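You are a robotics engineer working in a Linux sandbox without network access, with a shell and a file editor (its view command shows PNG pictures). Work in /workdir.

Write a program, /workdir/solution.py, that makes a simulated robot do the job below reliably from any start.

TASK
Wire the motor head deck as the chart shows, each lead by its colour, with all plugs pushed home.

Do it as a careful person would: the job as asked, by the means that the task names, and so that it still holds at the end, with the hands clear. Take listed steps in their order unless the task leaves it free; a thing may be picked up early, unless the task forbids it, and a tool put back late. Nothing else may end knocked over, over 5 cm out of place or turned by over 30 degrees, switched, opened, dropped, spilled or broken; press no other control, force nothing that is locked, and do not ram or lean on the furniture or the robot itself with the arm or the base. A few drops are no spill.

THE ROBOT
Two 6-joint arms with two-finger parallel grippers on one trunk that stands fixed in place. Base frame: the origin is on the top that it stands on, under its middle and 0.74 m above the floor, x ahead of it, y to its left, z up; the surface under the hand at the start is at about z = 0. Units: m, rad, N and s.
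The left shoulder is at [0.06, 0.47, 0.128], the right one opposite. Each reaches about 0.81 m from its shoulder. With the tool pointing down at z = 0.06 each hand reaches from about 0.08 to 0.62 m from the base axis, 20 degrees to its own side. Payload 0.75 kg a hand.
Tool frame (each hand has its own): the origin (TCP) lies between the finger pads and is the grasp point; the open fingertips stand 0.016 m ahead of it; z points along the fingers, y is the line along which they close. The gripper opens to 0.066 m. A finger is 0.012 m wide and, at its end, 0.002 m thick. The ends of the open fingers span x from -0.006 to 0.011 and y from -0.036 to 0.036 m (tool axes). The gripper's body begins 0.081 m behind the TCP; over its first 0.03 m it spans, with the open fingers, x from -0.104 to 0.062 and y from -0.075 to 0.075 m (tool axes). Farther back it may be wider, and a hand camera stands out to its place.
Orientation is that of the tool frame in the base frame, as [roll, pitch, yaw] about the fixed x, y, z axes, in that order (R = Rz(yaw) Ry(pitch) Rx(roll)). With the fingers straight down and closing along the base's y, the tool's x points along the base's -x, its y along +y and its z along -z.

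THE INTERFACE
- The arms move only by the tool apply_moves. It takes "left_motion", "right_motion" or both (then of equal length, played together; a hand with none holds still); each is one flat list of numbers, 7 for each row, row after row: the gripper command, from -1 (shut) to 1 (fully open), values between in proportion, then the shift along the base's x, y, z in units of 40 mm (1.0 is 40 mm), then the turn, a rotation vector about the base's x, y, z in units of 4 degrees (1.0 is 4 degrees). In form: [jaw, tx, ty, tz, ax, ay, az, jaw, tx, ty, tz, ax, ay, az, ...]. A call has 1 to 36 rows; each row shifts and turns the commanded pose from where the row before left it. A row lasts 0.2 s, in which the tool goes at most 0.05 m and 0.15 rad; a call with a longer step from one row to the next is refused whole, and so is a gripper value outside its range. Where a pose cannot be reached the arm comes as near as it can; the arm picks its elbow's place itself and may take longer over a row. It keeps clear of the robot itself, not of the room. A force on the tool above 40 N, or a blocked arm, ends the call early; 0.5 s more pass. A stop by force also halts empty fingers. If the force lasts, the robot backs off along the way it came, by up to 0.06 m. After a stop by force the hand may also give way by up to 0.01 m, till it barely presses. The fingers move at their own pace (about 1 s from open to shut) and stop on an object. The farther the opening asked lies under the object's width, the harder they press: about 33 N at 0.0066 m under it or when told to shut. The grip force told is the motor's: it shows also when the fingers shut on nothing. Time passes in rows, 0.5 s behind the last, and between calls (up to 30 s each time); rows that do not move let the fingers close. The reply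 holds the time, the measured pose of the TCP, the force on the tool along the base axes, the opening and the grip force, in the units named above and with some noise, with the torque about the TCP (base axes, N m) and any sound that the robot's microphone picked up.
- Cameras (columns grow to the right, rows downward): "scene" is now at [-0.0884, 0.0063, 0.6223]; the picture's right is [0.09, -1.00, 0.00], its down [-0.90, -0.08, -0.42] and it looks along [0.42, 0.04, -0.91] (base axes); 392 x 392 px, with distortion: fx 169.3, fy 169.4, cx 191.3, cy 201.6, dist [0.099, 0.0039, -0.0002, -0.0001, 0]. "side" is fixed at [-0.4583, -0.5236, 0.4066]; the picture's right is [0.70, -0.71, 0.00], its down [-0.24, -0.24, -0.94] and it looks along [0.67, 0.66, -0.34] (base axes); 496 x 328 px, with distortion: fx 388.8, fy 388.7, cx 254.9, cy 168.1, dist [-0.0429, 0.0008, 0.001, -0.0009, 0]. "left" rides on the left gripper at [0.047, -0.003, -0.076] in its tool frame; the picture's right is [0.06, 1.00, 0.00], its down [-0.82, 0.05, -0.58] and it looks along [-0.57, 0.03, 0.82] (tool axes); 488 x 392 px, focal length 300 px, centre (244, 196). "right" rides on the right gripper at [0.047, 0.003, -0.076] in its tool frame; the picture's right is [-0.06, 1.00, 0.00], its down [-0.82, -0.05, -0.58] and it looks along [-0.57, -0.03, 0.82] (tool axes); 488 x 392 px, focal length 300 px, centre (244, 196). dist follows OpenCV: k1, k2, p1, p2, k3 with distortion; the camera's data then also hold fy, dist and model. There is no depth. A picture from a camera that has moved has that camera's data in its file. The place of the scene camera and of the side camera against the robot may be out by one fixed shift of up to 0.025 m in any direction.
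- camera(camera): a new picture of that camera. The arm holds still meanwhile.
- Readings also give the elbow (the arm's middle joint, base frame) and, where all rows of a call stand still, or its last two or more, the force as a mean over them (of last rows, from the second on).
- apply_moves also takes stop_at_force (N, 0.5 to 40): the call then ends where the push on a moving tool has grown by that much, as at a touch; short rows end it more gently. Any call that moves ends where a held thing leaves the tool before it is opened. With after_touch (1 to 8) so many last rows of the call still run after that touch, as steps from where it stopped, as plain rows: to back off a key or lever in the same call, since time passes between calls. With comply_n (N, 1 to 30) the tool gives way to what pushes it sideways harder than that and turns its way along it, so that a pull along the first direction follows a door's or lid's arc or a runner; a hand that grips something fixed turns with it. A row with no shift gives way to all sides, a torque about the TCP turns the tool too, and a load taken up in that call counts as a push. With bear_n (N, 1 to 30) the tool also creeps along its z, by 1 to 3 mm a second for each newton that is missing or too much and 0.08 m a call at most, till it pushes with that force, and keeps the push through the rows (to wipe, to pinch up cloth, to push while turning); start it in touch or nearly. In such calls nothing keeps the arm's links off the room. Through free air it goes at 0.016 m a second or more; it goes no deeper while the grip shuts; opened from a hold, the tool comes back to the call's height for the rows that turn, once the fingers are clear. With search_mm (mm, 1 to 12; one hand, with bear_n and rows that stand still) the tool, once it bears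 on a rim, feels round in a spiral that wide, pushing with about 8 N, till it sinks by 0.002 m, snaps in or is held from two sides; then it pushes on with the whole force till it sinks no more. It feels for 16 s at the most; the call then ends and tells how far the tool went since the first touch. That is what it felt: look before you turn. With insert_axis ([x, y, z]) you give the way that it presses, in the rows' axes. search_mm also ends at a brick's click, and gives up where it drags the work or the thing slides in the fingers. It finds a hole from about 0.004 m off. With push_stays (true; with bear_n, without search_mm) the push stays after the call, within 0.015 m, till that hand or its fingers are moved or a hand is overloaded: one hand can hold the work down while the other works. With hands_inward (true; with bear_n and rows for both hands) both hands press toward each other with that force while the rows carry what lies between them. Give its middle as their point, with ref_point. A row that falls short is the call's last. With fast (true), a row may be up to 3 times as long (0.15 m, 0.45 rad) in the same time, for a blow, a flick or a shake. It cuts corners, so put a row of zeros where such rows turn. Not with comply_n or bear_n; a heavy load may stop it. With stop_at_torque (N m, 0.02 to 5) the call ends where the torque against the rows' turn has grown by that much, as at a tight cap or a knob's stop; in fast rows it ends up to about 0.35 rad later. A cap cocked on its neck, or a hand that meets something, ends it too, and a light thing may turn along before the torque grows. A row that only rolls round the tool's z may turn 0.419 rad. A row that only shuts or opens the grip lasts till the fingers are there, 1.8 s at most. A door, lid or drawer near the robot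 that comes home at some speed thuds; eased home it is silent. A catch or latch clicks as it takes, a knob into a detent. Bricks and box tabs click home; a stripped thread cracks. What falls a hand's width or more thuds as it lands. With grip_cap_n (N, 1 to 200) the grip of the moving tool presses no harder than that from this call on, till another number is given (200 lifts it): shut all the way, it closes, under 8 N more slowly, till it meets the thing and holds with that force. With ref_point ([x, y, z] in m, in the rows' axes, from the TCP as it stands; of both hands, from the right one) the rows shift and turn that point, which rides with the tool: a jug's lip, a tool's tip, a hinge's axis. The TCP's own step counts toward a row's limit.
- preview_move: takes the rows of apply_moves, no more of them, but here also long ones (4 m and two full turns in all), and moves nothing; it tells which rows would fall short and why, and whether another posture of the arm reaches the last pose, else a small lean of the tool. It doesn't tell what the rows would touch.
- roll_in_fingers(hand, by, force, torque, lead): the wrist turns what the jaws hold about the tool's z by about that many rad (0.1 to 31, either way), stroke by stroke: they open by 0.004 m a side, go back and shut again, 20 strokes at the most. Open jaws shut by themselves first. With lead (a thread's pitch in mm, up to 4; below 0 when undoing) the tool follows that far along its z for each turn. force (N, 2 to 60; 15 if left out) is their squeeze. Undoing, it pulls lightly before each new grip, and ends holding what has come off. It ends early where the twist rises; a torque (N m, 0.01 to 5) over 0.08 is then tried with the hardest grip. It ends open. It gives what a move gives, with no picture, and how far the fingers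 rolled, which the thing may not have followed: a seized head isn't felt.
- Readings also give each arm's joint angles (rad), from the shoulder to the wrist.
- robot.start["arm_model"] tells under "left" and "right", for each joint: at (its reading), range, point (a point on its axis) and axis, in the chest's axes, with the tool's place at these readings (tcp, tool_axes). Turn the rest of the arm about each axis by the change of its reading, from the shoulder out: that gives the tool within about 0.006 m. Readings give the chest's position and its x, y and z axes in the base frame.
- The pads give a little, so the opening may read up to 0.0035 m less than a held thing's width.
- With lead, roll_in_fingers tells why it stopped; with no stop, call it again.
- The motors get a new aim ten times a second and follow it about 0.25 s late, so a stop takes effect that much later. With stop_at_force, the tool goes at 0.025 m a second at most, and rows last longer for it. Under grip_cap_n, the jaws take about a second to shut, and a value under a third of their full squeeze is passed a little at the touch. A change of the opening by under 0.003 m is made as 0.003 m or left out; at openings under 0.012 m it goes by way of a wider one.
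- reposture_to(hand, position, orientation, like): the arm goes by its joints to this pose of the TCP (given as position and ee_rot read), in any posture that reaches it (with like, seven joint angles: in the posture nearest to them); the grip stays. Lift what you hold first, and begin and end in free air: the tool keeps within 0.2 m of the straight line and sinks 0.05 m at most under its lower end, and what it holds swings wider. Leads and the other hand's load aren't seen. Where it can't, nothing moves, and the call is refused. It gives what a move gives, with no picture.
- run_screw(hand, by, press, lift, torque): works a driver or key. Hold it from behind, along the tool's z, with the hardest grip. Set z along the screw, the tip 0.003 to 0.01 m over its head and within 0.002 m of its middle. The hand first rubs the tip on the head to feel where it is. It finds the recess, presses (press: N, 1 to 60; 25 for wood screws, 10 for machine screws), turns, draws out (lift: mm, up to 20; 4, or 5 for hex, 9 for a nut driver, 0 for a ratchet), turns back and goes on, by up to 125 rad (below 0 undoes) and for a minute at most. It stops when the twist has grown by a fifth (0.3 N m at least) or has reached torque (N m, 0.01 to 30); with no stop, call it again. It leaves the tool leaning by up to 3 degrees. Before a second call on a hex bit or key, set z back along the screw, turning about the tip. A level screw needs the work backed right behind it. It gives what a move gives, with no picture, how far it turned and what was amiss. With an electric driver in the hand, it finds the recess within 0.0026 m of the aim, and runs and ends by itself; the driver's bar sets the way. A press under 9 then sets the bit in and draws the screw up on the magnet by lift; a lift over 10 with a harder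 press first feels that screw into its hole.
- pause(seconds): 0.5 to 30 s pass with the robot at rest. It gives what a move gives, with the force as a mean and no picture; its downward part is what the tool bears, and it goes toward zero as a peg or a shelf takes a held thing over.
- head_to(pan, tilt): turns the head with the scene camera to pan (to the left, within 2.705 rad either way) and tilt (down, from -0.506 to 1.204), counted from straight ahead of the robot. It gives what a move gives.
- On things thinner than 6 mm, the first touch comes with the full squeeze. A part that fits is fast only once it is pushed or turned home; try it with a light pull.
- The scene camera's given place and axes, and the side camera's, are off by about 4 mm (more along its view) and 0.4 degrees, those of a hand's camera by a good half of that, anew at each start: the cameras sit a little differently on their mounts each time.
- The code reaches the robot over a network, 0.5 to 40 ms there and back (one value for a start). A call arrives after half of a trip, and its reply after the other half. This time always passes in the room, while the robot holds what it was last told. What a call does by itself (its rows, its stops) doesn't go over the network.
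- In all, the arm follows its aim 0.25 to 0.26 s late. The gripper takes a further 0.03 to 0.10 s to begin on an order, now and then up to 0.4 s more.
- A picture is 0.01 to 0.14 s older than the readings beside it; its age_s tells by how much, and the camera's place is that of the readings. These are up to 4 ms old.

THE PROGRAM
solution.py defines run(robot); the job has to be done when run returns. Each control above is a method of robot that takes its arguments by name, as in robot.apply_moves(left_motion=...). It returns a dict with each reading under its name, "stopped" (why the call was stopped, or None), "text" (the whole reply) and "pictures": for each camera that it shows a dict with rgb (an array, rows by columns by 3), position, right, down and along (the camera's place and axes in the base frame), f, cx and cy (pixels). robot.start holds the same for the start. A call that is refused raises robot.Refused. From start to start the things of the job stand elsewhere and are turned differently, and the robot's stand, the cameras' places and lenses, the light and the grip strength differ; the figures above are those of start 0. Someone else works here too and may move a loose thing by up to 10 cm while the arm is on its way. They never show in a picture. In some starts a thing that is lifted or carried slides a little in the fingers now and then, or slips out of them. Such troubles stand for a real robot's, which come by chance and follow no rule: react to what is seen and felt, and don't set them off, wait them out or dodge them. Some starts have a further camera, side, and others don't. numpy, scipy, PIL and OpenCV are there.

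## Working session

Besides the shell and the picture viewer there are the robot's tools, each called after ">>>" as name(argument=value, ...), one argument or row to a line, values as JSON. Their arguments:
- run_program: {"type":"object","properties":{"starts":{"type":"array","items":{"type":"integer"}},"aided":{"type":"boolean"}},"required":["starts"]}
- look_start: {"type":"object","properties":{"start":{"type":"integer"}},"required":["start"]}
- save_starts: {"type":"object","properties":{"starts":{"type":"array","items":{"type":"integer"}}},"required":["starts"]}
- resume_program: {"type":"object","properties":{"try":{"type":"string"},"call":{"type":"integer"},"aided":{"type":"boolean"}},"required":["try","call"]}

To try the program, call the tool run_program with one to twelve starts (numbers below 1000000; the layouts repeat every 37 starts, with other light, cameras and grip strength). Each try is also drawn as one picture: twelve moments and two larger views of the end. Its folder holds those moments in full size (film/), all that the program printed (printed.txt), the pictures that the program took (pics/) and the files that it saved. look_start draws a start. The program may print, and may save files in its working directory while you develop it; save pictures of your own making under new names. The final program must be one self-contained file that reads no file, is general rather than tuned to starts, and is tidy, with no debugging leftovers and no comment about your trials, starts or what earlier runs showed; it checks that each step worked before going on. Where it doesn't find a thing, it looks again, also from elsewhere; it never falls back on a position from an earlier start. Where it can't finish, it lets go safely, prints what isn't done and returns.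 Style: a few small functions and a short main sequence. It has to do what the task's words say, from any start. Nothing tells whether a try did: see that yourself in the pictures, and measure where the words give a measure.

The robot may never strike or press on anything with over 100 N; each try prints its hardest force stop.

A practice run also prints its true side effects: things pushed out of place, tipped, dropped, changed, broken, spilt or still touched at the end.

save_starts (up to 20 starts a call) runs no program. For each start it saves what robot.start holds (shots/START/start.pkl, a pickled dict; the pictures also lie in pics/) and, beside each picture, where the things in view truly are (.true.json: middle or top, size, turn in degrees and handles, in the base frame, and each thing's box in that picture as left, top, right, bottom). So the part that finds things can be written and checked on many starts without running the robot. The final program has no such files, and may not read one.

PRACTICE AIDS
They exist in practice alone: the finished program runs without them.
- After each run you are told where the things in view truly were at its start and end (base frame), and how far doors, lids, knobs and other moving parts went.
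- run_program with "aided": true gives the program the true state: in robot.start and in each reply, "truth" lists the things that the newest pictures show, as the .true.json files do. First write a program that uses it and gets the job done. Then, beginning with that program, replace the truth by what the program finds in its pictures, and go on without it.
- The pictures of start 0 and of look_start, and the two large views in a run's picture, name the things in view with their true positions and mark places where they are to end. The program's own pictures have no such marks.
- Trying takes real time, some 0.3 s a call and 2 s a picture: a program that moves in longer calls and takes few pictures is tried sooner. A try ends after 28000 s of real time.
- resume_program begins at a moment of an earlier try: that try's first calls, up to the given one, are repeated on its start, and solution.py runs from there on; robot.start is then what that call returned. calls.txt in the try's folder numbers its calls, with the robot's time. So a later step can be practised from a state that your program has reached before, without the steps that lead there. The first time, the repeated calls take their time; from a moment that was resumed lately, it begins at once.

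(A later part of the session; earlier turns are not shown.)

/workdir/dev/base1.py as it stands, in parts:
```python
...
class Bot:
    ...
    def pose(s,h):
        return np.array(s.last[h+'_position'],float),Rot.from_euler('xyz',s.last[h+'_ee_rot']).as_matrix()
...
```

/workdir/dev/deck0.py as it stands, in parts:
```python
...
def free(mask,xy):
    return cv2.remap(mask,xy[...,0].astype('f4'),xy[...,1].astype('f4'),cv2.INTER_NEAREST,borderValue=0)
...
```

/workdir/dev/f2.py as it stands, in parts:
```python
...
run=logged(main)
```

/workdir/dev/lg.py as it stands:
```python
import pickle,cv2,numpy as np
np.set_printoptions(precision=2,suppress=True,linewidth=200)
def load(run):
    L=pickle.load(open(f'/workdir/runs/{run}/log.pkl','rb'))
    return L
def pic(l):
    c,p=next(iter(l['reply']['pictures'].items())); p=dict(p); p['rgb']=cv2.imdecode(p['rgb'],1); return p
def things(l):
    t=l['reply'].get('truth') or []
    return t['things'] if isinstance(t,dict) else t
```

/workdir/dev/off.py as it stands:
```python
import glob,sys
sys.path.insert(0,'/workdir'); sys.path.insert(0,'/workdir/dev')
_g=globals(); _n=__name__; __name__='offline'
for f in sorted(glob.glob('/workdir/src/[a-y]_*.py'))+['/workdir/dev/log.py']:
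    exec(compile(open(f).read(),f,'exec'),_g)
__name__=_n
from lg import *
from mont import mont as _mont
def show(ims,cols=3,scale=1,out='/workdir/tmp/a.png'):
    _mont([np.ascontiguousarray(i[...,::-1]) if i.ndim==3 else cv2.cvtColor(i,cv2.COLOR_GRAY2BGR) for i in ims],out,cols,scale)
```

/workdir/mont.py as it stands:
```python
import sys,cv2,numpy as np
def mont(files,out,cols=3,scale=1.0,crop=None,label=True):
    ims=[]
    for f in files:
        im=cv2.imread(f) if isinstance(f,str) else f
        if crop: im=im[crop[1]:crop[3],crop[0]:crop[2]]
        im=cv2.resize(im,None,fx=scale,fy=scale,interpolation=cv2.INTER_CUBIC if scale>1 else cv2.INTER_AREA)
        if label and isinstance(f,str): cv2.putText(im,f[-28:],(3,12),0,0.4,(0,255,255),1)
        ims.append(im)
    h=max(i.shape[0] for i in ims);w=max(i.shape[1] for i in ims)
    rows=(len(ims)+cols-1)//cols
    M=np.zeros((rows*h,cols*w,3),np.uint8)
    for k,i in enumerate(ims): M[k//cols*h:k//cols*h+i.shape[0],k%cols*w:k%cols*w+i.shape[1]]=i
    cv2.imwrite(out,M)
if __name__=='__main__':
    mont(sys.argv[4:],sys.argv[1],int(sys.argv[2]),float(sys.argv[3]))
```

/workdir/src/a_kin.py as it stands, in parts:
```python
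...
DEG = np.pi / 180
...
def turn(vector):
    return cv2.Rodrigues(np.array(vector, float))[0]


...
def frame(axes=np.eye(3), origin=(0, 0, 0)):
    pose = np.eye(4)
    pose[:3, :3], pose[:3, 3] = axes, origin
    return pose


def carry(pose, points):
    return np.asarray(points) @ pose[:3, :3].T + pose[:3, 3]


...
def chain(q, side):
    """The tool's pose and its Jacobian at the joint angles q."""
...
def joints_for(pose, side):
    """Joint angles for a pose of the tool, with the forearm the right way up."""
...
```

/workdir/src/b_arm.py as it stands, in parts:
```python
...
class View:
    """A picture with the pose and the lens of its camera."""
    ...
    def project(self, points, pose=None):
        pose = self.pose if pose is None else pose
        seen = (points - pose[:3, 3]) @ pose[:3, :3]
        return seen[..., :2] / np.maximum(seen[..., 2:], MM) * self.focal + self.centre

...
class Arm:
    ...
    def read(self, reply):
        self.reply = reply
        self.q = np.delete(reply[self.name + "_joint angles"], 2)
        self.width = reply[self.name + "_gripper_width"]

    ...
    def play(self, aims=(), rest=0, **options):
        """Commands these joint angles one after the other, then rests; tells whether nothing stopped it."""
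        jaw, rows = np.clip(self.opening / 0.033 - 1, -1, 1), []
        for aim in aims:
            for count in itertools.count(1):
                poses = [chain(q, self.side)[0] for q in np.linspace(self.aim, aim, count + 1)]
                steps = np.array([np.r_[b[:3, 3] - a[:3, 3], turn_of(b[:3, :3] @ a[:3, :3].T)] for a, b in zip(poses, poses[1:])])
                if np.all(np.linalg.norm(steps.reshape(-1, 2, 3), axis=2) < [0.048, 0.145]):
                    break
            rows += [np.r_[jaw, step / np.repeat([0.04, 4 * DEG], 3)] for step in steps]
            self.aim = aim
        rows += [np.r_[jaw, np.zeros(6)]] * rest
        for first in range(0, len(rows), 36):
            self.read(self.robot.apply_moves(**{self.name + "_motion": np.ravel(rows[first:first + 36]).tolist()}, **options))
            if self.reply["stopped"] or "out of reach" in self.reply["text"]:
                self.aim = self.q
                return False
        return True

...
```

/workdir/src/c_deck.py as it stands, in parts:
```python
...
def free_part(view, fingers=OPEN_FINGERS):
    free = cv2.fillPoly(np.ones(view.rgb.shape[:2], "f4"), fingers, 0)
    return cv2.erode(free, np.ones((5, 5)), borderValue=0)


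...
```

>>> run_program(
  starts=[1,2,3,5,43,44,45,83,84,122],
  aided=true,
)

```text
start 1: the program ran to its end; ended at 108 s after 82 calls; force stops 0; side effects: none; picture: runs/016_start1/film.png
truly, at the start (base frame, m): brown lead middle [0.319, 0.269, 0.002]; brown bullet plug middle [0.222, 0.266, 0.006], turned -86.0 degrees; brown bullet plug middle [0.245, 0.234, 0.006], turned -86.0 degrees; black lead middle [0.243, -0.133, 0.003]; black bullet plug middle [0.16, -0.08, 0.006], turned -114.0 degrees; black bullet plug middle [0.164, -0.119, 0.006], turned -114.0 degrees; blue lead middle [0.289, 0.441, 0.006]; blue bullet plug middle [0.199, 0.385, 0.006], turned -55.0 degrees; blue bullet plug middle [0.235, 0.369, 0.006], turned -55.0 degrees; green lead middle [0.366, 0.439, 0.002]; green bullet plug middle [0.297, 0.509, 0.006], turned -126.0 degrees; green bullet plug middle [0.293, 0.47, 0.006], turned -126.0 degrees; red lead middle [0.313, -0.148, 0.002]; red bullet plug middle [0.212, -0.189, 0.006], turned -59.0 degrees; red bullet plug middle [0.246, -0.209, 0.006], turned -60.0 degrees; white lead middle [0.247, -0.3, 0.002]
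truly, at the end (base frame, m): brown lead middle [0.319, 0.269, 0.002]; brown bullet plug middle [0.222, 0.266, 0.006], turned -86.0 degrees; brown bullet plug middle [0.245, 0.234, 0.006], turned -86.0 degrees; black lead middle [0.243, -0.133, 0.003]; black bullet plug middle [0.16, -0.08, 0.006], turned -114.0 degrees; black bullet plug middle [0.164, -0.119, 0.006], turned -114.0 degrees; blue lead middle [0.289, 0.441, 0.006]; blue bullet plug middle [0.199, 0.385, 0.006], turned -55.0 degrees; blue bullet plug middle [0.235, 0.369, 0.006], turned -55.0 degrees; green lead middle [0.366, 0.439, 0.002]; green bullet plug middle [0.297, 0.509, 0.006], turned -126.0 degrees; green bullet plug middle [0.293, 0.47, 0.006], turned -126.0 degrees; red lead middle [0.313, -0.148, 0.002]; red bullet plug middle [0.212, -0.189, 0.006], turned -59.0 degrees; red bullet plug middle [0.246, -0.209, 0.006], turned -60.0 degrees; white lead middle [0.247, -0.3, 0.002]
wall 93 cpu 8

start 2: the program ran to its end; ended at 108 s after 82 calls; force stops 0; side effects: none; picture: runs/016_start2/film.png
truly, at the start (base frame, m): brown lead middle [0.31, 0.202, 0.002]; brown bullet plug middle [0.213, 0.222, 0.006], turned -93.0 degrees; brown bullet plug middle [0.231, 0.188, 0.006], turned -93.0 degrees; black lead middle [0.238, -0.143, 0.002]; black bullet plug middle [0.143, -0.11, 0.006], turned -90.0 degrees; black bullet plug middle [0.163, -0.144, 0.006], turned -90.0 degrees; blue lead middle [0.453, 0.25, 0.002]; blue bullet plug middle [0.365, 0.314, 0.006], turned -118.0 degrees; blue bullet plug middle [0.367, 0.274, 0.006], turned -118.0 degrees; green lead middle [0.263, 0.337, 0.002]; green bullet plug middle [0.175, 0.291, 0.006], turned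 -54.0 degrees; green bullet plug middle [0.212, 0.276, 0.006], turned -54.0 degrees; red lead middle [0.242, -0.349, 0.002]; red bullet plug middle [0.168, -0.268, 0.006], turned -129.0 degrees; red bullet plug middle [0.162, -0.307, 0.006], turned -129.0 degrees; white lead middle [0.431, -0.315, 0.002]
truly, at the end (base frame, m): brown lead middle [0.31, 0.202, 0.002]; brown bullet plug middle [0.213, 0.222, 0.006], turned -93.0 degrees; brown bullet plug middle [0.231, 0.188, 0.006], turned -93.0 degrees; black lead middle [0.238, -0.143, 0.002]; black bullet plug middle [0.143, -0.11, 0.006], turned -90.0 degrees; black bullet plug middle [0.163, -0.144, 0.006], turned -90.0 degrees; blue lead middle [0.453, 0.25, 0.002]; blue bullet plug middle [0.365, 0.314, 0.006], turned -118.0 degrees; blue bullet plug middle [0.367, 0.274, 0.006], turned -118.0 degrees; green lead middle [0.263, 0.337, 0.002]; green bullet plug middle [0.175, 0.291, 0.006], turned -54.0 degrees; green bullet plug middle [0.212, 0.276, 0.006], turned -54.0 degrees; red lead middle [0.242, -0.349, 0.002]; red bullet plug middle [0.168, -0.268, 0.006], turned -129.0 degrees; red bullet plug middle [0.162, -0.307, 0.006], turned -129.0 degrees; white lead middle [0.431, -0.315, 0.002]
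wall 89 cpu 8

start 3: the program ran to its end; ended at 105 s after 82 calls; force stops 0; side effects: none; picture: runs/016_start3/film.png
truly, at the start (base frame, m): brown lead middle [0.276, 0.13, 0.002]; brown bullet plug middle [0.183, 0.162, 0.006], turned -101.0 degrees; brown bullet plug middle [0.196, 0.124, 0.006], turned -101.0 degrees; black lead middle [0.24, -0.264, 0.002]; black bullet plug middle [0.15, -0.224, 0.006], turned -105.0 degrees; black bullet plug middle [0.161, -0.262, 0.006], turned -105.0 degrees; blue lead middle [0.202, 0.157, 0.003]; blue bullet plug middle [0.11, 0.162, 0.006], turned -112.0 degrees; blue bullet plug middle [0.115, 0.123, 0.006], turned -112.0 degrees; green lead middle [0.273, 0.304, 0.002]; green bullet plug middle [0.179, 0.334, 0.006], turned -98.0 degrees; green bullet plug middle [0.194, 0.297, 0.006], turned -98.0 degrees; red lead middle [0.385, -0.331, 0.002]; red bullet plug middle [0.277, -0.319, 0.006], turned -88.0 degrees; red bullet plug middle [0.298, -0.352, 0.006], turned -88.0 degrees; white lead middle [0.364, -0.491, 0.002]
truly, at the end (base frame, m): brown lead middle [0.276, 0.13, 0.002]; brown bullet plug middle [0.183, 0.162, 0.006], turned -101.0 degrees; brown bullet plug middle [0.196, 0.124, 0.006], turned -101.0 degrees; black lead middle [0.24, -0.264, 0.002]; black bullet plug middle [0.15, -0.224, 0.006], turned -105.0 degrees; black bullet plug middle [0.161, -0.262, 0.006], turned -105.0 degrees; blue lead middle [0.202, 0.157, 0.003]; blue bullet plug middle [0.11, 0.162, 0.006], turned -112.0 degrees; blue bullet plug middle [0.115, 0.123, 0.006], turned -112.0 degrees; green lead middle [0.273, 0.304, 0.002]; green bullet plug middle [0.179, 0.334, 0.006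], turned -98.0 degrees; green bullet plug middle [0.194, 0.297, 0.006], turned -98.0 degrees; red lead middle [0.385, -0.331, 0.002]; red bullet plug middle [0.277, -0.319, 0.006], turned -88.0 degrees; red bullet plug middle [0.298, -0.352, 0.006], turned -88.0 degrees; white lead middle [0.364, -0.491, 0.002]
wall 92 cpu 8

start 5: the program ran to its end; ended at 101 s after 82 calls; force stops 0; side effects: none; picture: runs/016_start5/film.png
truly, at the start (base frame, m): brown lead middle [0.272, 0.248, 0.003]; brown bullet plug middle [0.173, 0.247, 0.006], turned -85.0 degrees; brown bullet plug middle [0.198, 0.221, 0.006], turned -82.0 degrees; black lead middle [0.241, -0.139, 0.003]; black bullet plug middle [0.15, -0.098, 0.006], turned -91.0 degrees; black bullet plug middle [0.17, -0.132, 0.006], turned -91.0 degrees; blue lead middle [0.261, 0.285, 0.003]; blue bullet plug middle [0.162, 0.329, 0.006], turned -104.0 degrees; blue bullet plug middle [0.171, 0.292, 0.006], turned -103.0 degrees; green lead middle [0.361, 0.334, 0.002]; green bullet plug middle [0.292, 0.405, 0.006], turned -127.0 degrees; green bullet plug middle [0.288, 0.366, 0.006], turned -127.0 degrees; red lead middle [0.257, -0.2, 0.002]; red bullet plug middle [0.153, -0.232, 0.006], turned -65.0 degrees; red bullet plug middle [0.186, -0.254, 0.006], turned -65.0 degrees; white lead middle [0.449, -0.33, 0.002]
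truly, at the end (base frame, m): brown lead middle [0.272, 0.248, 0.003]; brown bullet plug middle [0.173, 0.247, 0.006], turned -85.0 degrees; brown bullet plug middle [0.198, 0.221, 0.006], turned -82.0 degrees; black lead middle [0.241, -0.139, 0.003]; black bullet plug middle [0.15, -0.098, 0.006], turned -91.0 degrees; black bullet plug middle [0.17, -0.132, 0.006], turned -91.0 degrees; blue lead middle [0.261, 0.285, 0.003]; blue bullet plug middle [0.162, 0.329, 0.006], turned -104.0 degrees; blue bullet plug middle [0.171, 0.292, 0.006], turned -103.0 degrees; green lead middle [0.361, 0.334, 0.002]; green bullet plug middle [0.292, 0.405, 0.006], turned -127.0 degrees; green bullet plug middle [0.288, 0.366, 0.006], turned -127.0 degrees; red lead middle [0.257, -0.2, 0.002]; red bullet plug middle [0.153, -0.232, 0.006], turned -65.0 degrees; red bullet plug middle [0.186, -0.254, 0.006], turned -65.0 degrees; white lead middle [0.449, -0.33, 0.002]
wall 87 cpu 8

start 43: the program ran to its end; ended at 100 s after 82 calls; force stops 0; side effects: none; picture: runs/016_start43/film.png
truly, at the start (base frame, m): brown lead middle [0.271, 0.239, 0.004]; brown bullet plug middle [0.175, 0.244, 0.006], turned -87.0 degrees; brown bullet plug middle [0.194, 0.214, 0.006], turned -84.0 degrees; black lead middle [0.207, -0.141, 0.003]; black bullet plug middle [0.132, -0.073, 0.006], turned -124.0 degrees; black bullet plug middle [0.133, -0.115, 0.006], turned -123.0 degrees; blue lead middle [0.309, 0.288, 0.003]; blue bullet plug middle [0.201, 0.313, 0.006], turned -95.0 degrees; blue bullet plug middle [0.222, 0.281, 0.006], turned -99.0 degrees; green lead middle [0.377, 0.324, 0.002]; green bullet plug middle [0.292, 0.374, 0.006],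 turned -112.0 degrees; green bullet plug middle [0.297, 0.335, 0.006], turned -111.0 degrees; red lead middle [0.25, -0.19, 0.003]; red bullet plug middle [0.141, -0.192, 0.006], turned -81.0 degrees; red bullet plug middle [0.166, -0.222, 0.006], turned -81.0 degrees; white lead middle [0.384, -0.243, 0.002]
truly, at the end (base frame, m): brown lead middle [0.271, 0.239, 0.004]; brown bullet plug middle [0.175, 0.244, 0.006], turned -87.0 degrees; brown bullet plug middle [0.194, 0.214, 0.006], turned -84.0 degrees; black lead middle [0.207, -0.141, 0.003]; black bullet plug middle [0.132, -0.073, 0.006], turned -124.0 degrees; black bullet plug middle [0.133, -0.115, 0.006], turned -123.0 degrees; blue lead middle [0.309, 0.288, 0.003]; blue bullet plug middle [0.201, 0.313, 0.006], turned -95.0 degrees; blue bullet plug middle [0.222, 0.281, 0.006], turned -99.0 degrees; green lead middle [0.377, 0.324, 0.002]; green bullet plug middle [0.292, 0.374, 0.006], turned -112.0 degrees; green bullet plug middle [0.297, 0.335, 0.006], turned -111.0 degrees; red lead middle [0.25, -0.19, 0.003]; red bullet plug middle [0.141, -0.192, 0.006], turned -81.0 degrees; red bullet plug middle [0.166, -0.222, 0.006], turned -81.0 degrees; white lead middle [0.384, -0.243, 0.002]
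wall 88 cpu 8

start 44: the program ran to its end; ended at 103 s after 82 calls; force stops 0; side effects: none; picture: runs/016_start44/film.png
truly, at the start (base frame, m): brown lead middle [0.353, 0.184, 0.002]; brown bullet plug middle [0.255, 0.194, 0.006], turned -87.0 degrees; brown bullet plug middle [0.277, 0.161, 0.006], turned -87.0 degrees; black lead middle [0.437, -0.221, 0.002]; black bullet plug middle [0.345, -0.183, 0.006], turned -103.0 degrees; black bullet plug middle [0.357, -0.221, 0.006], turned -103.0 degrees; blue lead middle [0.328, 0.312, 0.002]; blue bullet plug middle [0.219, 0.312, 0.006], turned -82.0 degrees; blue bullet plug middle [0.244, 0.281, 0.006], turned -82.0 degrees; green lead middle [0.373, 0.442, 0.002]; green bullet plug middle [0.275, 0.429, 0.006], turned -74.0 degrees; green bullet plug middle [0.303, 0.402, 0.006], turned -74.0 degrees; red lead middle [0.217, -0.162, 0.002]; red bullet plug middle [0.108, -0.155, 0.006], turned -85.0 degrees; red bullet plug middle [0.131, -0.188, 0.006], turned -85.0 degrees; white lead middle [0.284, -0.245, 0.002]
truly, at the end (base frame, m): brown lead middle [0.353, 0.184, 0.002]; brown bullet plug middle [0.255, 0.194, 0.006], turned -87.0 degrees; brown bullet plug middle [0.277, 0.161, 0.006], turned -87.0 degrees; black lead middle [0.437, -0.221, 0.002]; black bullet plug middle [0.345, -0.183, 0.006], turned -103.0 degrees; black bullet plug middle [0.357, -0.221, 0.006], turned -103.0 degrees; blue lead middle [0.328, 0.312, 0.002]; blue bullet plug middle [0.219, 0.312, 0.006], turned -82.0 degrees; blue bullet plug middle [0.244, 0.281, 0.006], turned -82.0 degrees; green lead middle [0.373, 0.442, 0.002]; green bullet plug middle [0.275, 0.429, 0.006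], turned -74.0 degrees; green bullet plug middle [0.303, 0.402, 0.006], turned -74.0 degrees; red lead middle [0.217, -0.162, 0.002]; red bullet plug middle [0.108, -0.155, 0.006], turned -85.0 degrees; red bullet plug middle [0.131, -0.188, 0.006], turned -85.0 degrees; white lead middle [0.284, -0.245, 0.002]
wall 92 cpu 8

start 45: the program ran to its end; ended at 100 s after 82 calls; force stops 0; side effects: none; picture: runs/016_start45/film.png
truly, at the start (base frame, m): brown lead middle [0.377, 0.223, 0.002]; brown bullet plug middle [0.28, 0.244, 0.006], turned -93.0 degrees; brown bullet plug middle [0.298, 0.209, 0.006], turned -93.0 degrees; black lead middle [0.225, -0.178, 0.002]; black bullet plug middle [0.142, -0.125, 0.006], turned -113.0 degrees; black bullet plug middle [0.147, -0.164, 0.006], turned -113.0 degrees; blue lead middle [0.38, 0.295, 0.002]; blue bullet plug middle [0.272, 0.31, 0.006], turned -90.0 degrees; blue bullet plug middle [0.292, 0.276, 0.006], turned -90.0 degrees; green lead middle [0.21, 0.315, 0.002]; green bullet plug middle [0.116, 0.309, 0.006], turned -87.0 degrees; green bullet plug middle [0.137, 0.276, 0.006], turned -87.0 degrees; red lead middle [0.338, -0.233, 0.002]; red bullet plug middle [0.228, -0.232, 0.006], turned -82.0 degrees; red bullet plug middle [0.253, -0.263, 0.006], turned -82.0 degrees; white lead middle [0.219, -0.269, 0.002]
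truly, at the end (base frame, m): brown lead middle [0.377, 0.223, 0.002]; brown bullet plug middle [0.28, 0.244, 0.006], turned -93.0 degrees; brown bullet plug middle [0.298, 0.209, 0.006], turned -93.0 degrees; black lead middle [0.225, -0.178, 0.002]; black bullet plug middle [0.142, -0.125, 0.006], turned -113.0 degrees; black bullet plug middle [0.147, -0.164, 0.006], turned -113.0 degrees; blue lead middle [0.38, 0.295, 0.002]; blue bullet plug middle [0.272, 0.31, 0.006], turned -90.0 degrees; blue bullet plug middle [0.292, 0.276, 0.006], turned -90.0 degrees; green lead middle [0.21, 0.315, 0.002]; green bullet plug middle [0.116, 0.309, 0.006], turned -87.0 degrees; green bullet plug middle [0.137, 0.276, 0.006], turned -87.0 degrees; red lead middle [0.338, -0.233, 0.002]; red bullet plug middle [0.228, -0.232, 0.006], turned -82.0 degrees; red bullet plug middle [0.253, -0.263, 0.006], turned -82.0 degrees; white lead middle [0.219, -0.269, 0.002]
wall 85 cpu 8

start 83: the program ran to its end; ended at 106 s after 82 calls; force stops 0; side effects: none; picture: runs/016_start83/film.png
truly, at the start (base frame, m): brown lead middle [0.18, 0.18, 0.002]; brown bullet plug middle [0.093, 0.221, 0.006], turned -113.0 degrees; brown bullet plug middle [0.098, 0.182, 0.006], turned -113.0 degrees; black lead middle [0.118, -0.184, 0.002]; black bullet plug middle [0.022, -0.163, 0.006], turned -93.0 degrees; black bullet plug middle [0.04, -0.198, 0.006], turned -93.0 degrees; blue lead middle [0.182, 0.264, 0.002]; blue bullet plug middle [0.093, 0.327, 0.006], turned -117.0 degrees; blue bullet plug middle [0.096, 0.287, 0.006], turned -117.0 degrees; green lead middle [0.301, 0.356, 0.002]; green bullet plug middle [0.206, 0.384, 0.006], turned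 -98.0 degrees; green bullet plug middle [0.222, 0.348, 0.006], turned -98.0 degrees; red lead middle [0.359, -0.296, 0.002]; red bullet plug middle [0.254, -0.268, 0.006], turned -97.0 degrees; red bullet plug middle [0.27, -0.304, 0.006], turned -97.0 degrees; white lead middle [0.319, -0.396, 0.002]
truly, at the end (base frame, m): brown lead middle [0.18, 0.18, 0.002]; brown bullet plug middle [0.093, 0.221, 0.006], turned -113.0 degrees; brown bullet plug middle [0.098, 0.182, 0.006], turned -113.0 degrees; black lead middle [0.118, -0.184, 0.002]; black bullet plug middle [0.022, -0.163, 0.006], turned -93.0 degrees; black bullet plug middle [0.04, -0.198, 0.006], turned -93.0 degrees; blue lead middle [0.182, 0.264, 0.002]; blue bullet plug middle [0.093, 0.327, 0.006], turned -117.0 degrees; blue bullet plug middle [0.096, 0.287, 0.006], turned -117.0 degrees; green lead middle [0.301, 0.356, 0.002]; green bullet plug middle [0.206, 0.384, 0.006], turned -98.0 degrees; green bullet plug middle [0.222, 0.348, 0.006], turned -98.0 degrees; red lead middle [0.359, -0.296, 0.002]; red bullet plug middle [0.254, -0.268, 0.006], turned -97.0 degrees; red bullet plug middle [0.27, -0.304, 0.006], turned -97.0 degrees; white lead middle [0.319, -0.396, 0.002]
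wall 91 cpu 8

start 84: the program ran to its end; ended at 105 s after 82 calls; force stops 0; side effects: none; picture: runs/016_start84/film.png
truly, at the start (base frame, m): brown lead middle [0.393, 0.144, 0.002]; brown bullet plug middle [0.302, 0.182, 0.006], turned -104.0 degrees; brown bullet plug middle [0.313, 0.144, 0.006], turned -104.0 degrees; black lead middle [0.195, -0.235, 0.002]; black bullet plug middle [0.097, -0.248, 0.006], turned -73.0 degrees; black bullet plug middle [0.126, -0.275, 0.006], turned -73.0 degrees; blue lead middle [0.286, 0.238, 0.002]; blue bullet plug middle [0.177, 0.25, 0.006], turned -88.0 degrees; blue bullet plug middle [0.198, 0.217, 0.006], turned -88.0 degrees; green lead middle [0.351, 0.348, 0.002]; green bullet plug middle [0.256, 0.376, 0.006], turned -97.0 degrees; green bullet plug middle [0.271, 0.339, 0.006], turned -97.0 degrees; red lead middle [0.285, -0.366, 0.002]; red bullet plug middle [0.186, -0.32, 0.006], turned -107.0 degrees; red bullet plug middle [0.196, -0.358, 0.006], turned -107.0 degrees; white lead middle [0.296, -0.464, 0.002]
truly, at the end (base frame, m): brown lead middle [0.393, 0.144, 0.002]; brown bullet plug middle [0.302, 0.182, 0.006], turned -104.0 degrees; brown bullet plug middle [0.313, 0.144, 0.006], turned -104.0 degrees; black lead middle [0.195, -0.235, 0.002]; black bullet plug middle [0.097, -0.248, 0.006], turned -73.0 degrees; black bullet plug middle [0.126, -0.275, 0.006], turned -73.0 degrees; blue lead middle [0.286, 0.238, 0.002]; blue bullet plug middle [0.177, 0.25, 0.006], turned -88.0 degrees; blue bullet plug middle [0.198, 0.217, 0.006], turned -88.0 degrees; green lead middle [0.351, 0.348, 0.002]; green bullet plug middle [0.256, 0.376, 0.006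], turned -97.0 degrees; green bullet plug middle [0.271, 0.339, 0.006], turned -97.0 degrees; red lead middle [0.285, -0.366, 0.002]; red bullet plug middle [0.186, -0.32, 0.006], turned -107.0 degrees; red bullet plug middle [0.196, -0.358, 0.006], turned -107.0 degrees; white lead middle [0.296, -0.464, 0.002]
wall 92 cpu 8

start 122: the program ran to its end; ended at 101 s after 82 calls; force stops 0; side effects: none; picture: runs/016_start122/film.png
truly, at the start (base frame, m): brown lead middle [0.349, 0.345, 0.002]; brown bullet plug middle [0.257, 0.31, 0.006], turned -60.0 degrees; brown bullet plug middle [0.291, 0.29, 0.006], turned -60.0 degrees; black lead middle [0.335, -0.132, 0.002]; black bullet plug middle [0.266, -0.06, 0.006], turned -127.0 degrees; black bullet plug middle [0.261, -0.099, 0.006], turned -127.0 degrees; blue lead middle [0.224, 0.293, 0.005]; blue bullet plug middle [0.122, 0.315, 0.006], turned -97.0 degrees; blue bullet plug middle [0.138, 0.279, 0.006], turned -97.0 degrees; green lead middle [0.349, 0.44, 0.002]; green bullet plug middle [0.256, 0.472, 0.006], turned -100.0 degrees; green bullet plug middle [0.269, 0.435, 0.006], turned -100.0 degrees; red lead middle [0.436, -0.221, 0.002]; red bullet plug middle [0.333, -0.185, 0.006], turned -101.0 degrees; red bullet plug middle [0.346, -0.222, 0.006], turned -101.0 degrees; white lead middle [0.248, -0.27, 0.002]
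truly, at the end (base frame, m): brown lead middle [0.349, 0.345, 0.002]; brown bullet plug middle [0.257, 0.31, 0.006], turned -60.0 degrees; brown bullet plug middle [0.291, 0.29, 0.006], turned -60.0 degrees; black lead middle [0.335, -0.132, 0.002]; black bullet plug middle [0.266, -0.06, 0.006], turned -127.0 degrees; black bullet plug middle [0.261, -0.099, 0.006], turned -127.0 degrees; blue lead middle [0.224, 0.293, 0.005]; blue bullet plug middle [0.122, 0.315, 0.006], turned -97.0 degrees; blue bullet plug middle [0.138, 0.279, 0.006], turned -97.0 degrees; green lead middle [0.349, 0.44, 0.002]; green bullet plug middle [0.256, 0.472, 0.006], turned -100.0 degrees; green bullet plug middle [0.269, 0.435, 0.006], turned -100.0 degrees; red lead middle [0.436, -0.221, 0.002]; red bullet plug middle [0.333, -0.185, 0.006], turned -101.0 degrees; red bullet plug middle [0.346, -0.222, 0.006], turned -101.0 degrees; white lead middle [0.248, -0.27, 0.002]
wall 88 cpu 8
```

```bash
cd /workdir; grep -v calib runs/016_start1/notes.txt; for r in runs/016_*; do echo $r $(grep calib $r/notes.txt | awk '{print $5}'); grep '!' $r/notes.txt; done; python3 - <<'E'
import sys; sys.path.insert(0,'/workdir/dev')
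from off import *
ims=[]
for r in sorted(glob.glob('/workdir/runs/016*')):
    L=load(r.split('/')[-1])
    h=[(L[i-1],l) for i,l in enumerate(L) if l.get('tag')=='hover']
    for col in ('brown','black','white','red'):
        x=[pic(a)['rgb'][40:260,130:350] for a,l in h if l['plug']['name'].startswith(col)]
        ims.append(x[0] if x else np.zeros((220,220,3),'u1'))
show(ims,8,0.8)
E
```

```text
  62.8 #38 [336.5   98.46   0.  ] [0.   0.   0.42]
  62.8 #38 [-0.14  0.18 -0.5   0.52  1.45 -1.19 -0.39  0.11  0.11] [-1.86 -0.19  0.97]
  62.8 #38 [ 0.41  0.25 -0.32 -1.85  1.46  2.45  0.01  0.03  0.05] [-0.86  1.54  1.68]
  73.4 #48 brown bullet plug 30 [8.3  2.48 1.64 2.15] [ -2.03  16.75 -14.23  -3.38  -1.8   -5.74]
  78.2 #54 blue bullet plug 30 [3.95 0.56 0.54 1.54] [  0.9   24.15  -7.07  -1.97  -7.02 -10.17]
  85.1 #60 green bullet plug 30 [4.39 1.36 0.8  0.79] [  8.67   3.53   1.18 -16.67 -14.58  19.18]
  99.5 #73 black bullet plug 30 [10.11  2.42  3.19  2.71] [ -0.57  30.76  -8.78  17.84  -9.66 -28.79]
 105.0 #79 red bullet plug 30 [3.78 1.55 0.9  0.54] [  5.98  21.82 -11.6   -8.71  -6.01  -2.62]
runs/016_start1 169 151 164 140 176 134 154 158 155 143 161 133 144 132 165 155
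runs/016_start122 176 150 166 137 183 141 153 155 154 148 164 138 144 138 172 153
runs/016_start2 177 157 175 138 177 142 160 161 173 156 170 139 160 141 176 162
runs/016_start3 160 139 151 133 157 141 139 140 173 137 159 128 154 135 169 154
runs/016_start43 179 151 162 135 171 142 153 155 197 154 163 141 154 144 175 159
runs/016_start44 173 151 168 139 170 139 146 153 172 144 162 133 150 135 169 152
runs/016_start45 155 150 169 139 167 137 152 159 177 145 167 143 152 141 172 159
runs/016_start5 159 150 156 137 158 135 149 157 186 134 154 128 145 137 163 147
runs/016_start83 176 154 166 137 185 134 152 153 182 144 162 138 159 139 178 160
runs/016_start84 161 152 166 138 164 140 155 157 156 141 162 132 150 136 169 151
```

View /workdir/tmp/a.png

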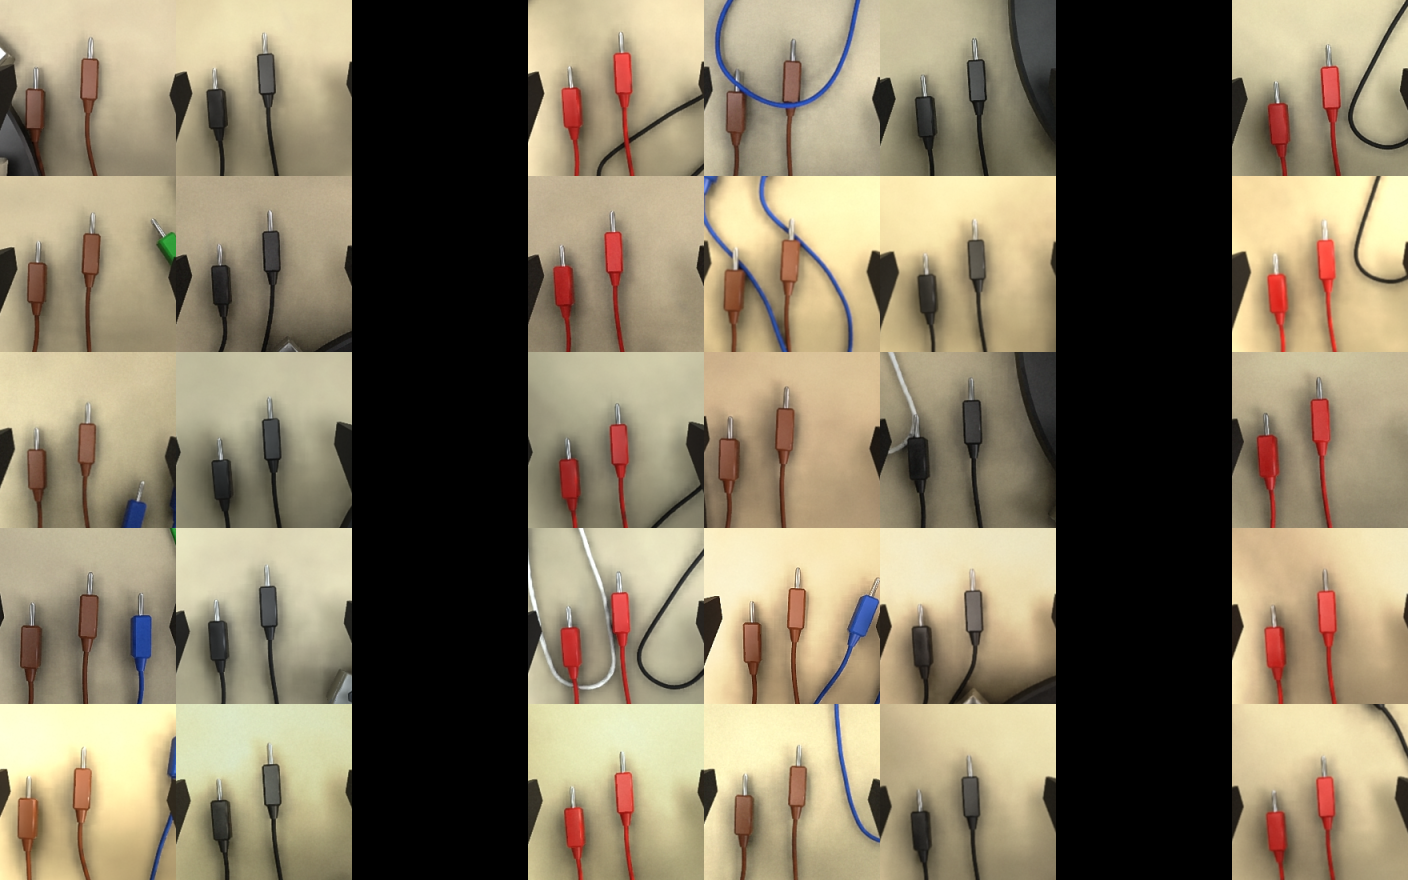

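```bash
cd /workdir && python3 - <<'E'
import sys; sys.path.insert(0,'/workdir/dev')
from off import *
np.set_printoptions(precision=1)
def replay(run,h,side):
    L=load(run); st=pickle.load(open(f'/workdir/shots/{run.split("start")[1]}/start.pkl','rb'))
    T=chain(np.delete(st[h+'_joint angles'],2),side)[0]; out=[]
    for l in L:
        if l.get('call')=='apply_moves' and h+'_motion' in l['args']:
            for r in np.reshape(l['args'][h+'_motion'],(-1,7)):
                T=frame(turn(r[4:]*4*DEG)@T[:3,:3],T[:3,3]+r[1:4]*0.04)
            out.append((joints_for(T,side),np.delete(l['reply'][h+'_joint angles'],2),len(l['args'][h+'_motion'])//7))
    return out
for h,side in (('left',1),('right',-1)):
    o=replay('016_start1',h,side)
    for (a0,q0,_),(a,q,n) in list(zip(o,o[1:]))[-12:]:
        print(n,'daim',(a-a0)*1e3,'dq',(q-q0)*1e3,'aim-q',(a-q)*1e3)
E
```

```text
2 daim [ -14.5  -82.3 -104.7   -3.1  160.6   49.8] dq [ -2. -73. -96.  -5. 156.  51.] aim-q [-10.2   0.5 -13.9  -4.5   5.1  -1.9]
5 daim [-540.5 -236.8  483.7   12.9 -223.   -81.8] dq [-546. -253.  464.   10. -203.  -72.] aim-q [ -4.6  16.7   5.8  -1.6 -15.  -11.7]
1 daim [ 15.5  30.2   1.7   8.9 -12.    1.1] dq [  0.  10.   7.   7. -15.  -2.] aim-q [ 10.9  36.8   0.5   0.3 -12.   -8.6]
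1 daim [  5.5   6.2 -23.3 -10.1  11.   11.3] dq [  7.  14. -12.  -8.  12.   4.] aim-q [  9.4  29.  -10.8  -1.8 -13.   -1.4]
1 daim [ -8.9 -21.8  24.7   9.9 -17.  -10.9] dq [  2. -10.  12.   7. -19.   2.] aim-q [ -1.5  17.2   1.9   1.  -11.  -14.2]
2 daim [  -6.1 -105.8 -119.9  -18.4  211.8   71.4] dq [  -9. -105. -100.  -14.  205.   55.] aim-q [  1.4  16.4 -18.   -3.3  -4.2   2.1]
16 daim [   33.6   412.   -251.2  -581.8  -116.1 -1039.5] dq [   23.   412.  -260.  -564.  -106. -1043.] aim-q [ 12.   16.4  -9.2 -21.2 -14.3   5.7]
1 daim [  0.6 -28.   26.8 -17.8  -2.1  23.5] dq [  0.  -7.   7. -16.   0.   5.] aim-q [ 12.5  -4.6  10.6 -23.  -16.4  24.2]
1 daim [ 0.6 -7.   1.8 -1.8 -2.1  8.5] dq [ 0. -5.  0. -5.  0.  3.] aim-q [ 13.1  -6.5  12.4 -19.8 -18.5  29.7]
1 daim [ 0.6 -2.   1.8  9.2 -2.1  5.5] dq [ 0. -5.  4.  3. -2. 11.] aim-q [ 13.7  -3.5  10.2 -13.7 -18.6  24.2]
2 daim [  -0.7  -83.1 -102.1    3.1  170.4  -58.8] dq [  5. -81. -89.   4. 168. -40.] aim-q [  8.   -5.6  -3.  -14.5 -16.2   5.4]
7 daim [ 507.9 -560.9   35.1  257.9   62.9  297.7] dq [ 501. -565.   38.  257.   59.  289.] aim-q [ 14.9  -1.5  -5.9 -13.7 -12.3  14. ]
6 daim [-203.8 -528.6  727.8 -109.1 -130.  -282. ] dq [-218. -515.  695. -101. -108. -291.] aim-q [ 15.7  -1.2  24.7 -11.7 -22.   -7.8]
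9 daim [ 467.4  338.2   67.1  298.1 -681.7  665. ] dq [ 482.  295.  117.  264. -695.  677.] aim-q [  1.1  42.  -25.1  22.4  -8.7 -19.8]
1 daim [-34.6  29.2 -31.9  28.1  26.  -32. ] dq [-30.  30. -32.  28.  16. -17.] aim-q [ -3.4  41.3 -25.   22.5   1.3 -34.8]
1 daim [15.4 -6.1  1.2  0.1  2.  -5. ] dq [13.  2.  0.  1.  0. -4.] aim-q [ -1.   33.2 -23.8  21.7   3.3 -35.8]
1 daim [-17.6 -11.4   1.2  -3.4   2.   -1. ] dq [-13.  -2.  -7.   0.  11.  -3.] aim-q [ -5.6  23.8 -15.7  18.3  -5.7 -33.8]
2 daim [ 15.4 -72.6 -73.7 -31.4 119.2  95.6] dq [  6. -59. -66. -29. 111.  85.] aim-q [  3.9  10.1 -23.4  15.9   2.6 -23.2]
8 daim [-102.   144.2  -40.3 -346.4  274.6 -933.6] dq [-102.  125.  -40. -318.  278. -947.] aim-q [  3.9  29.3 -23.7 -12.5  -0.8  -9.8]
1 daim [ 20.    5.2  -0.3 -28.4 -11.4  33.4] dq [ 11.   4.   0. -23.  -7.  19.] aim-q [ 12.9  30.5 -24.  -17.9  -5.2   4.6]
1 daim [-5.8  1.2 -0.3 -5.4 11.6  4.4] dq [  0.   2.  -2. -10.   9.   3.] aim-q [  7.1  29.6 -22.3 -13.3  -2.6   6. ]
1 daim [ -5.8  -6.6  17.   10.6 -13.4   1.4] dq [ 0.  0.  0.  3. -6.  5.] aim-q [  1.3  23.   -5.3  -5.7 -10.    2.4]
2 daim [ -1.3 -75.4 -92.8   3.6 151.5  24.4] dq [ -5. -55. -82.   7. 147.  28.] aim-q [  5.    2.6 -16.1  -9.1  -5.5  -1.2]
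8 daim [-326.9 -848.2  434.  -203.7  -66.3 -568.9] dq [-348. -846.  380. -185.  -35. -586.] aim-q [ 26.1   0.3  37.9 -27.8 -36.8  15.9]
```

```bash
cd /workdir && cat > dev/data.py <<'E'
from off import *
def views(pattern,tags):
    for r in sorted(glob.glob('/workdir/runs/'+pattern)):
        name=r.split('/')[-1]; L=load(name); deck=None
        for i,l in enumerate(L):
            if 'deck' in l: deck=l['deck']
            if l.get('tag') in tags:
                v=View(pic(L[i-1])); v.pose=l['view']; v.deck=deck; v.run=name; v.info=l; v.things=things(L[i-1]); v.hand=L[i-1]['args']['camera']
                yield v
E
python3 - <<'E'
import sys; sys.path.insert(0,'/workdir/dev')
from data import *
ims=[]
for v in views('01[56]*',['survey']):
    if v.hand=='right':
        w=[t for t in v.things if t['name']=='white lead']
        if not w: continue
        c=np.array(w[0]['corners']); p=v.project((c[0]+c[3])/2) if c[0][0]<c[1][0] else v.project((c[2]+c[3])/2)
        c=c[np.argsort(c[:,0])[:2]].mean(0); p=v.project(c).astype(int)
        if 50<p[0]<438 and 50<p[1]<340 and free_part(v)[p[1],p[0]]: ims.append(v.rgb[p[1]-50:p[1]+50,p[0]-50:p[0]+50])
show(ims,7,2)
E
```

```text
(no output)
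```

View /workdir/tmp/a.png

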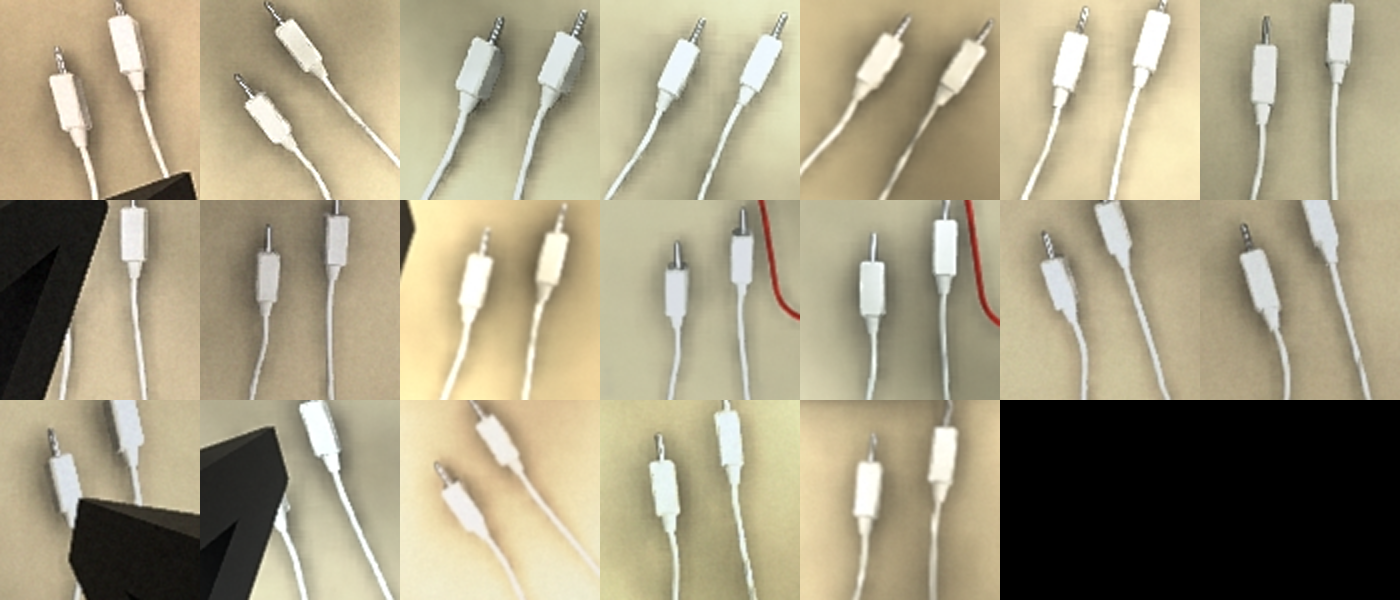

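```bash
cd /workdir && python3 - <<'E'
import sys; sys.path.insert(0,'/workdir/dev')
from data import *
S={}
for v in views('01[56]*',['survey','hover']):
    L=np.log(v.rgb.astype('f4')+12); free=free_part(v)>0
    px=L[free][::7]; t=np.median(px[px[:,1]>np.median(px[:,1])],0)
    S.setdefault('table',[]).append([t[0]-t[1],t[2]-t[1],t[1]])
    D=cv2.GaussianBlur(L-t,(0,0),1.5 if v.info['tag']=='survey' else 3)
    items=[(x['name'].split()[0],np.array(x['centre']),0.014) for x in v.things if 'plug' in x['name']]
    for x in v.things:
        if x['name']=='white lead':
            c=np.array(x['corners']); items+=[('white',k-[0.02,0,0],0.02) for k in c[np.argsort(c[:,0])[:2]]]
    for col,c,r in items:
        p=v.project(c).astype(int); R=int(r*300/np.linalg.norm(c-v.pose[:3,3]))
        if not(R<p[0]<488-R and R<p[1]<392-R) or not free[p[1]-R:p[1]+R,p[0]-R:p[0]+R].all(): continue
        d=D[p[1]-R:p[1]+R,p[0]-R:p[0]+R].reshape(-1,3)
        k={'white':d[:,2],'black':-d[:,0],'blue':d[:,2]-d[:,0],'green':d[:,1]-d[:,0]}.get(col,d[:,0]-d[:,1])
        b=d[k>=np.percentile(k,96)].mean(0)
        S.setdefault(col,[]).append([b[0]-b[1],b[2]-b[1],b[1]])
    for nm,c in (('disc',carry(v.deck,[-0.09,0.085,0.014])),('disc',carry(v.deck,[-0.08,-0.09,0.014])),('mains',carry(v.deck,[-0.04,0.088,0.04])),('board',carry(v.deck,[-0.008,-0.07,0.04])),('motor',carry(v.deck,[0.03,0.072,0.054])),('switch',carry(v.deck,[-0.1,0.0,0.044]))):
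        p=v.project(c).astype(int)
        if 5<p[0]<480 and 5<p[1]<385 and free[p[1],p[0]]:
            b=D[p[1],p[0]]; S.setdefault(nm,[]).append([b[0]-b[1],b[2]-b[1],b[1]])
for k,s in S.items():
    s=np.array(s); print('%-6s %4d'%(k,len(s)),*[np.percentile(s[:,i],[1,10,50,90,99]) for i in range(3)])
E
```

```text
table   134 [nan nan nan nan nan] [nan nan nan nan nan] [nan nan nan nan nan]
brown    74 [0.23 0.28 0.37 0.47 0.55] [-0.33 -0.19 -0.11 -0.01  0.04] [-1.52 -1.19 -0.84 -0.69 -0.6 ]
blue     59 [-0.59 -0.56 -0.44 -0.28 -0.23] [0.61 0.69 0.81 0.86 0.89] [-1.2  -0.98 -0.72 -0.57 -0.5 ]
motor     6 [-0.09 -0.09 -0.07 -0.04 -0.03] [0.19 0.19 0.2  0.21 0.21] [-0.78 -0.77 -0.73 -0.64 -0.62]
green    56 [nan nan nan nan nan] [nan nan nan nan nan] [nan nan nan nan nan]
mains    16 [-0.09 -0.08 -0.05 -0.    0.01] [0.11 0.14 0.19 0.25 0.29] [-0.    0.02  0.08  0.19  0.22]
black    64 [-0.06 -0.05 -0.02  0.03  0.08] [-0.    0.04  0.1   0.14  0.16] [-1.78 -1.62 -1.38 -0.95 -0.84]
red      72 [0.82 0.88 1.06 1.24 1.31] [-0.06  0.05  0.09  0.12  0.14] [-1.54 -1.44 -1.19 -0.9  -0.8 ]
white    43 [-0.11 -0.09 -0.06 -0.03 -0.02] [0.13 0.15 0.19 0.24 0.26] [0.01 0.04 0.13 0.23 0.25]
disc     44 [-0.08 -0.08 -0.06  0.02  0.06] [0.07 0.12 0.18 0.19 0.2 ] [-1.46 -1.04 -0.93 -0.77 -0.67]
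board    12 [-0.85 -0.84 -0.78 -0.7  -0.15] [-0.28 -0.23 -0.19 -0.17 -0.01] [-1.   -0.49 -0.43 -0.38 -0.36]
numpy/_core/fromnumeric.py:3860: RuntimeWarning: Mean of empty slice.
  return _methods._mean(a, axis=axis, dtype=dtype,
numpy/_core/_methods.py:136: RuntimeWarning: invalid value encountered in divide
  ret = um.true_divide(
<stdin>:18: RuntimeWarning: Mean of empty slice.
```

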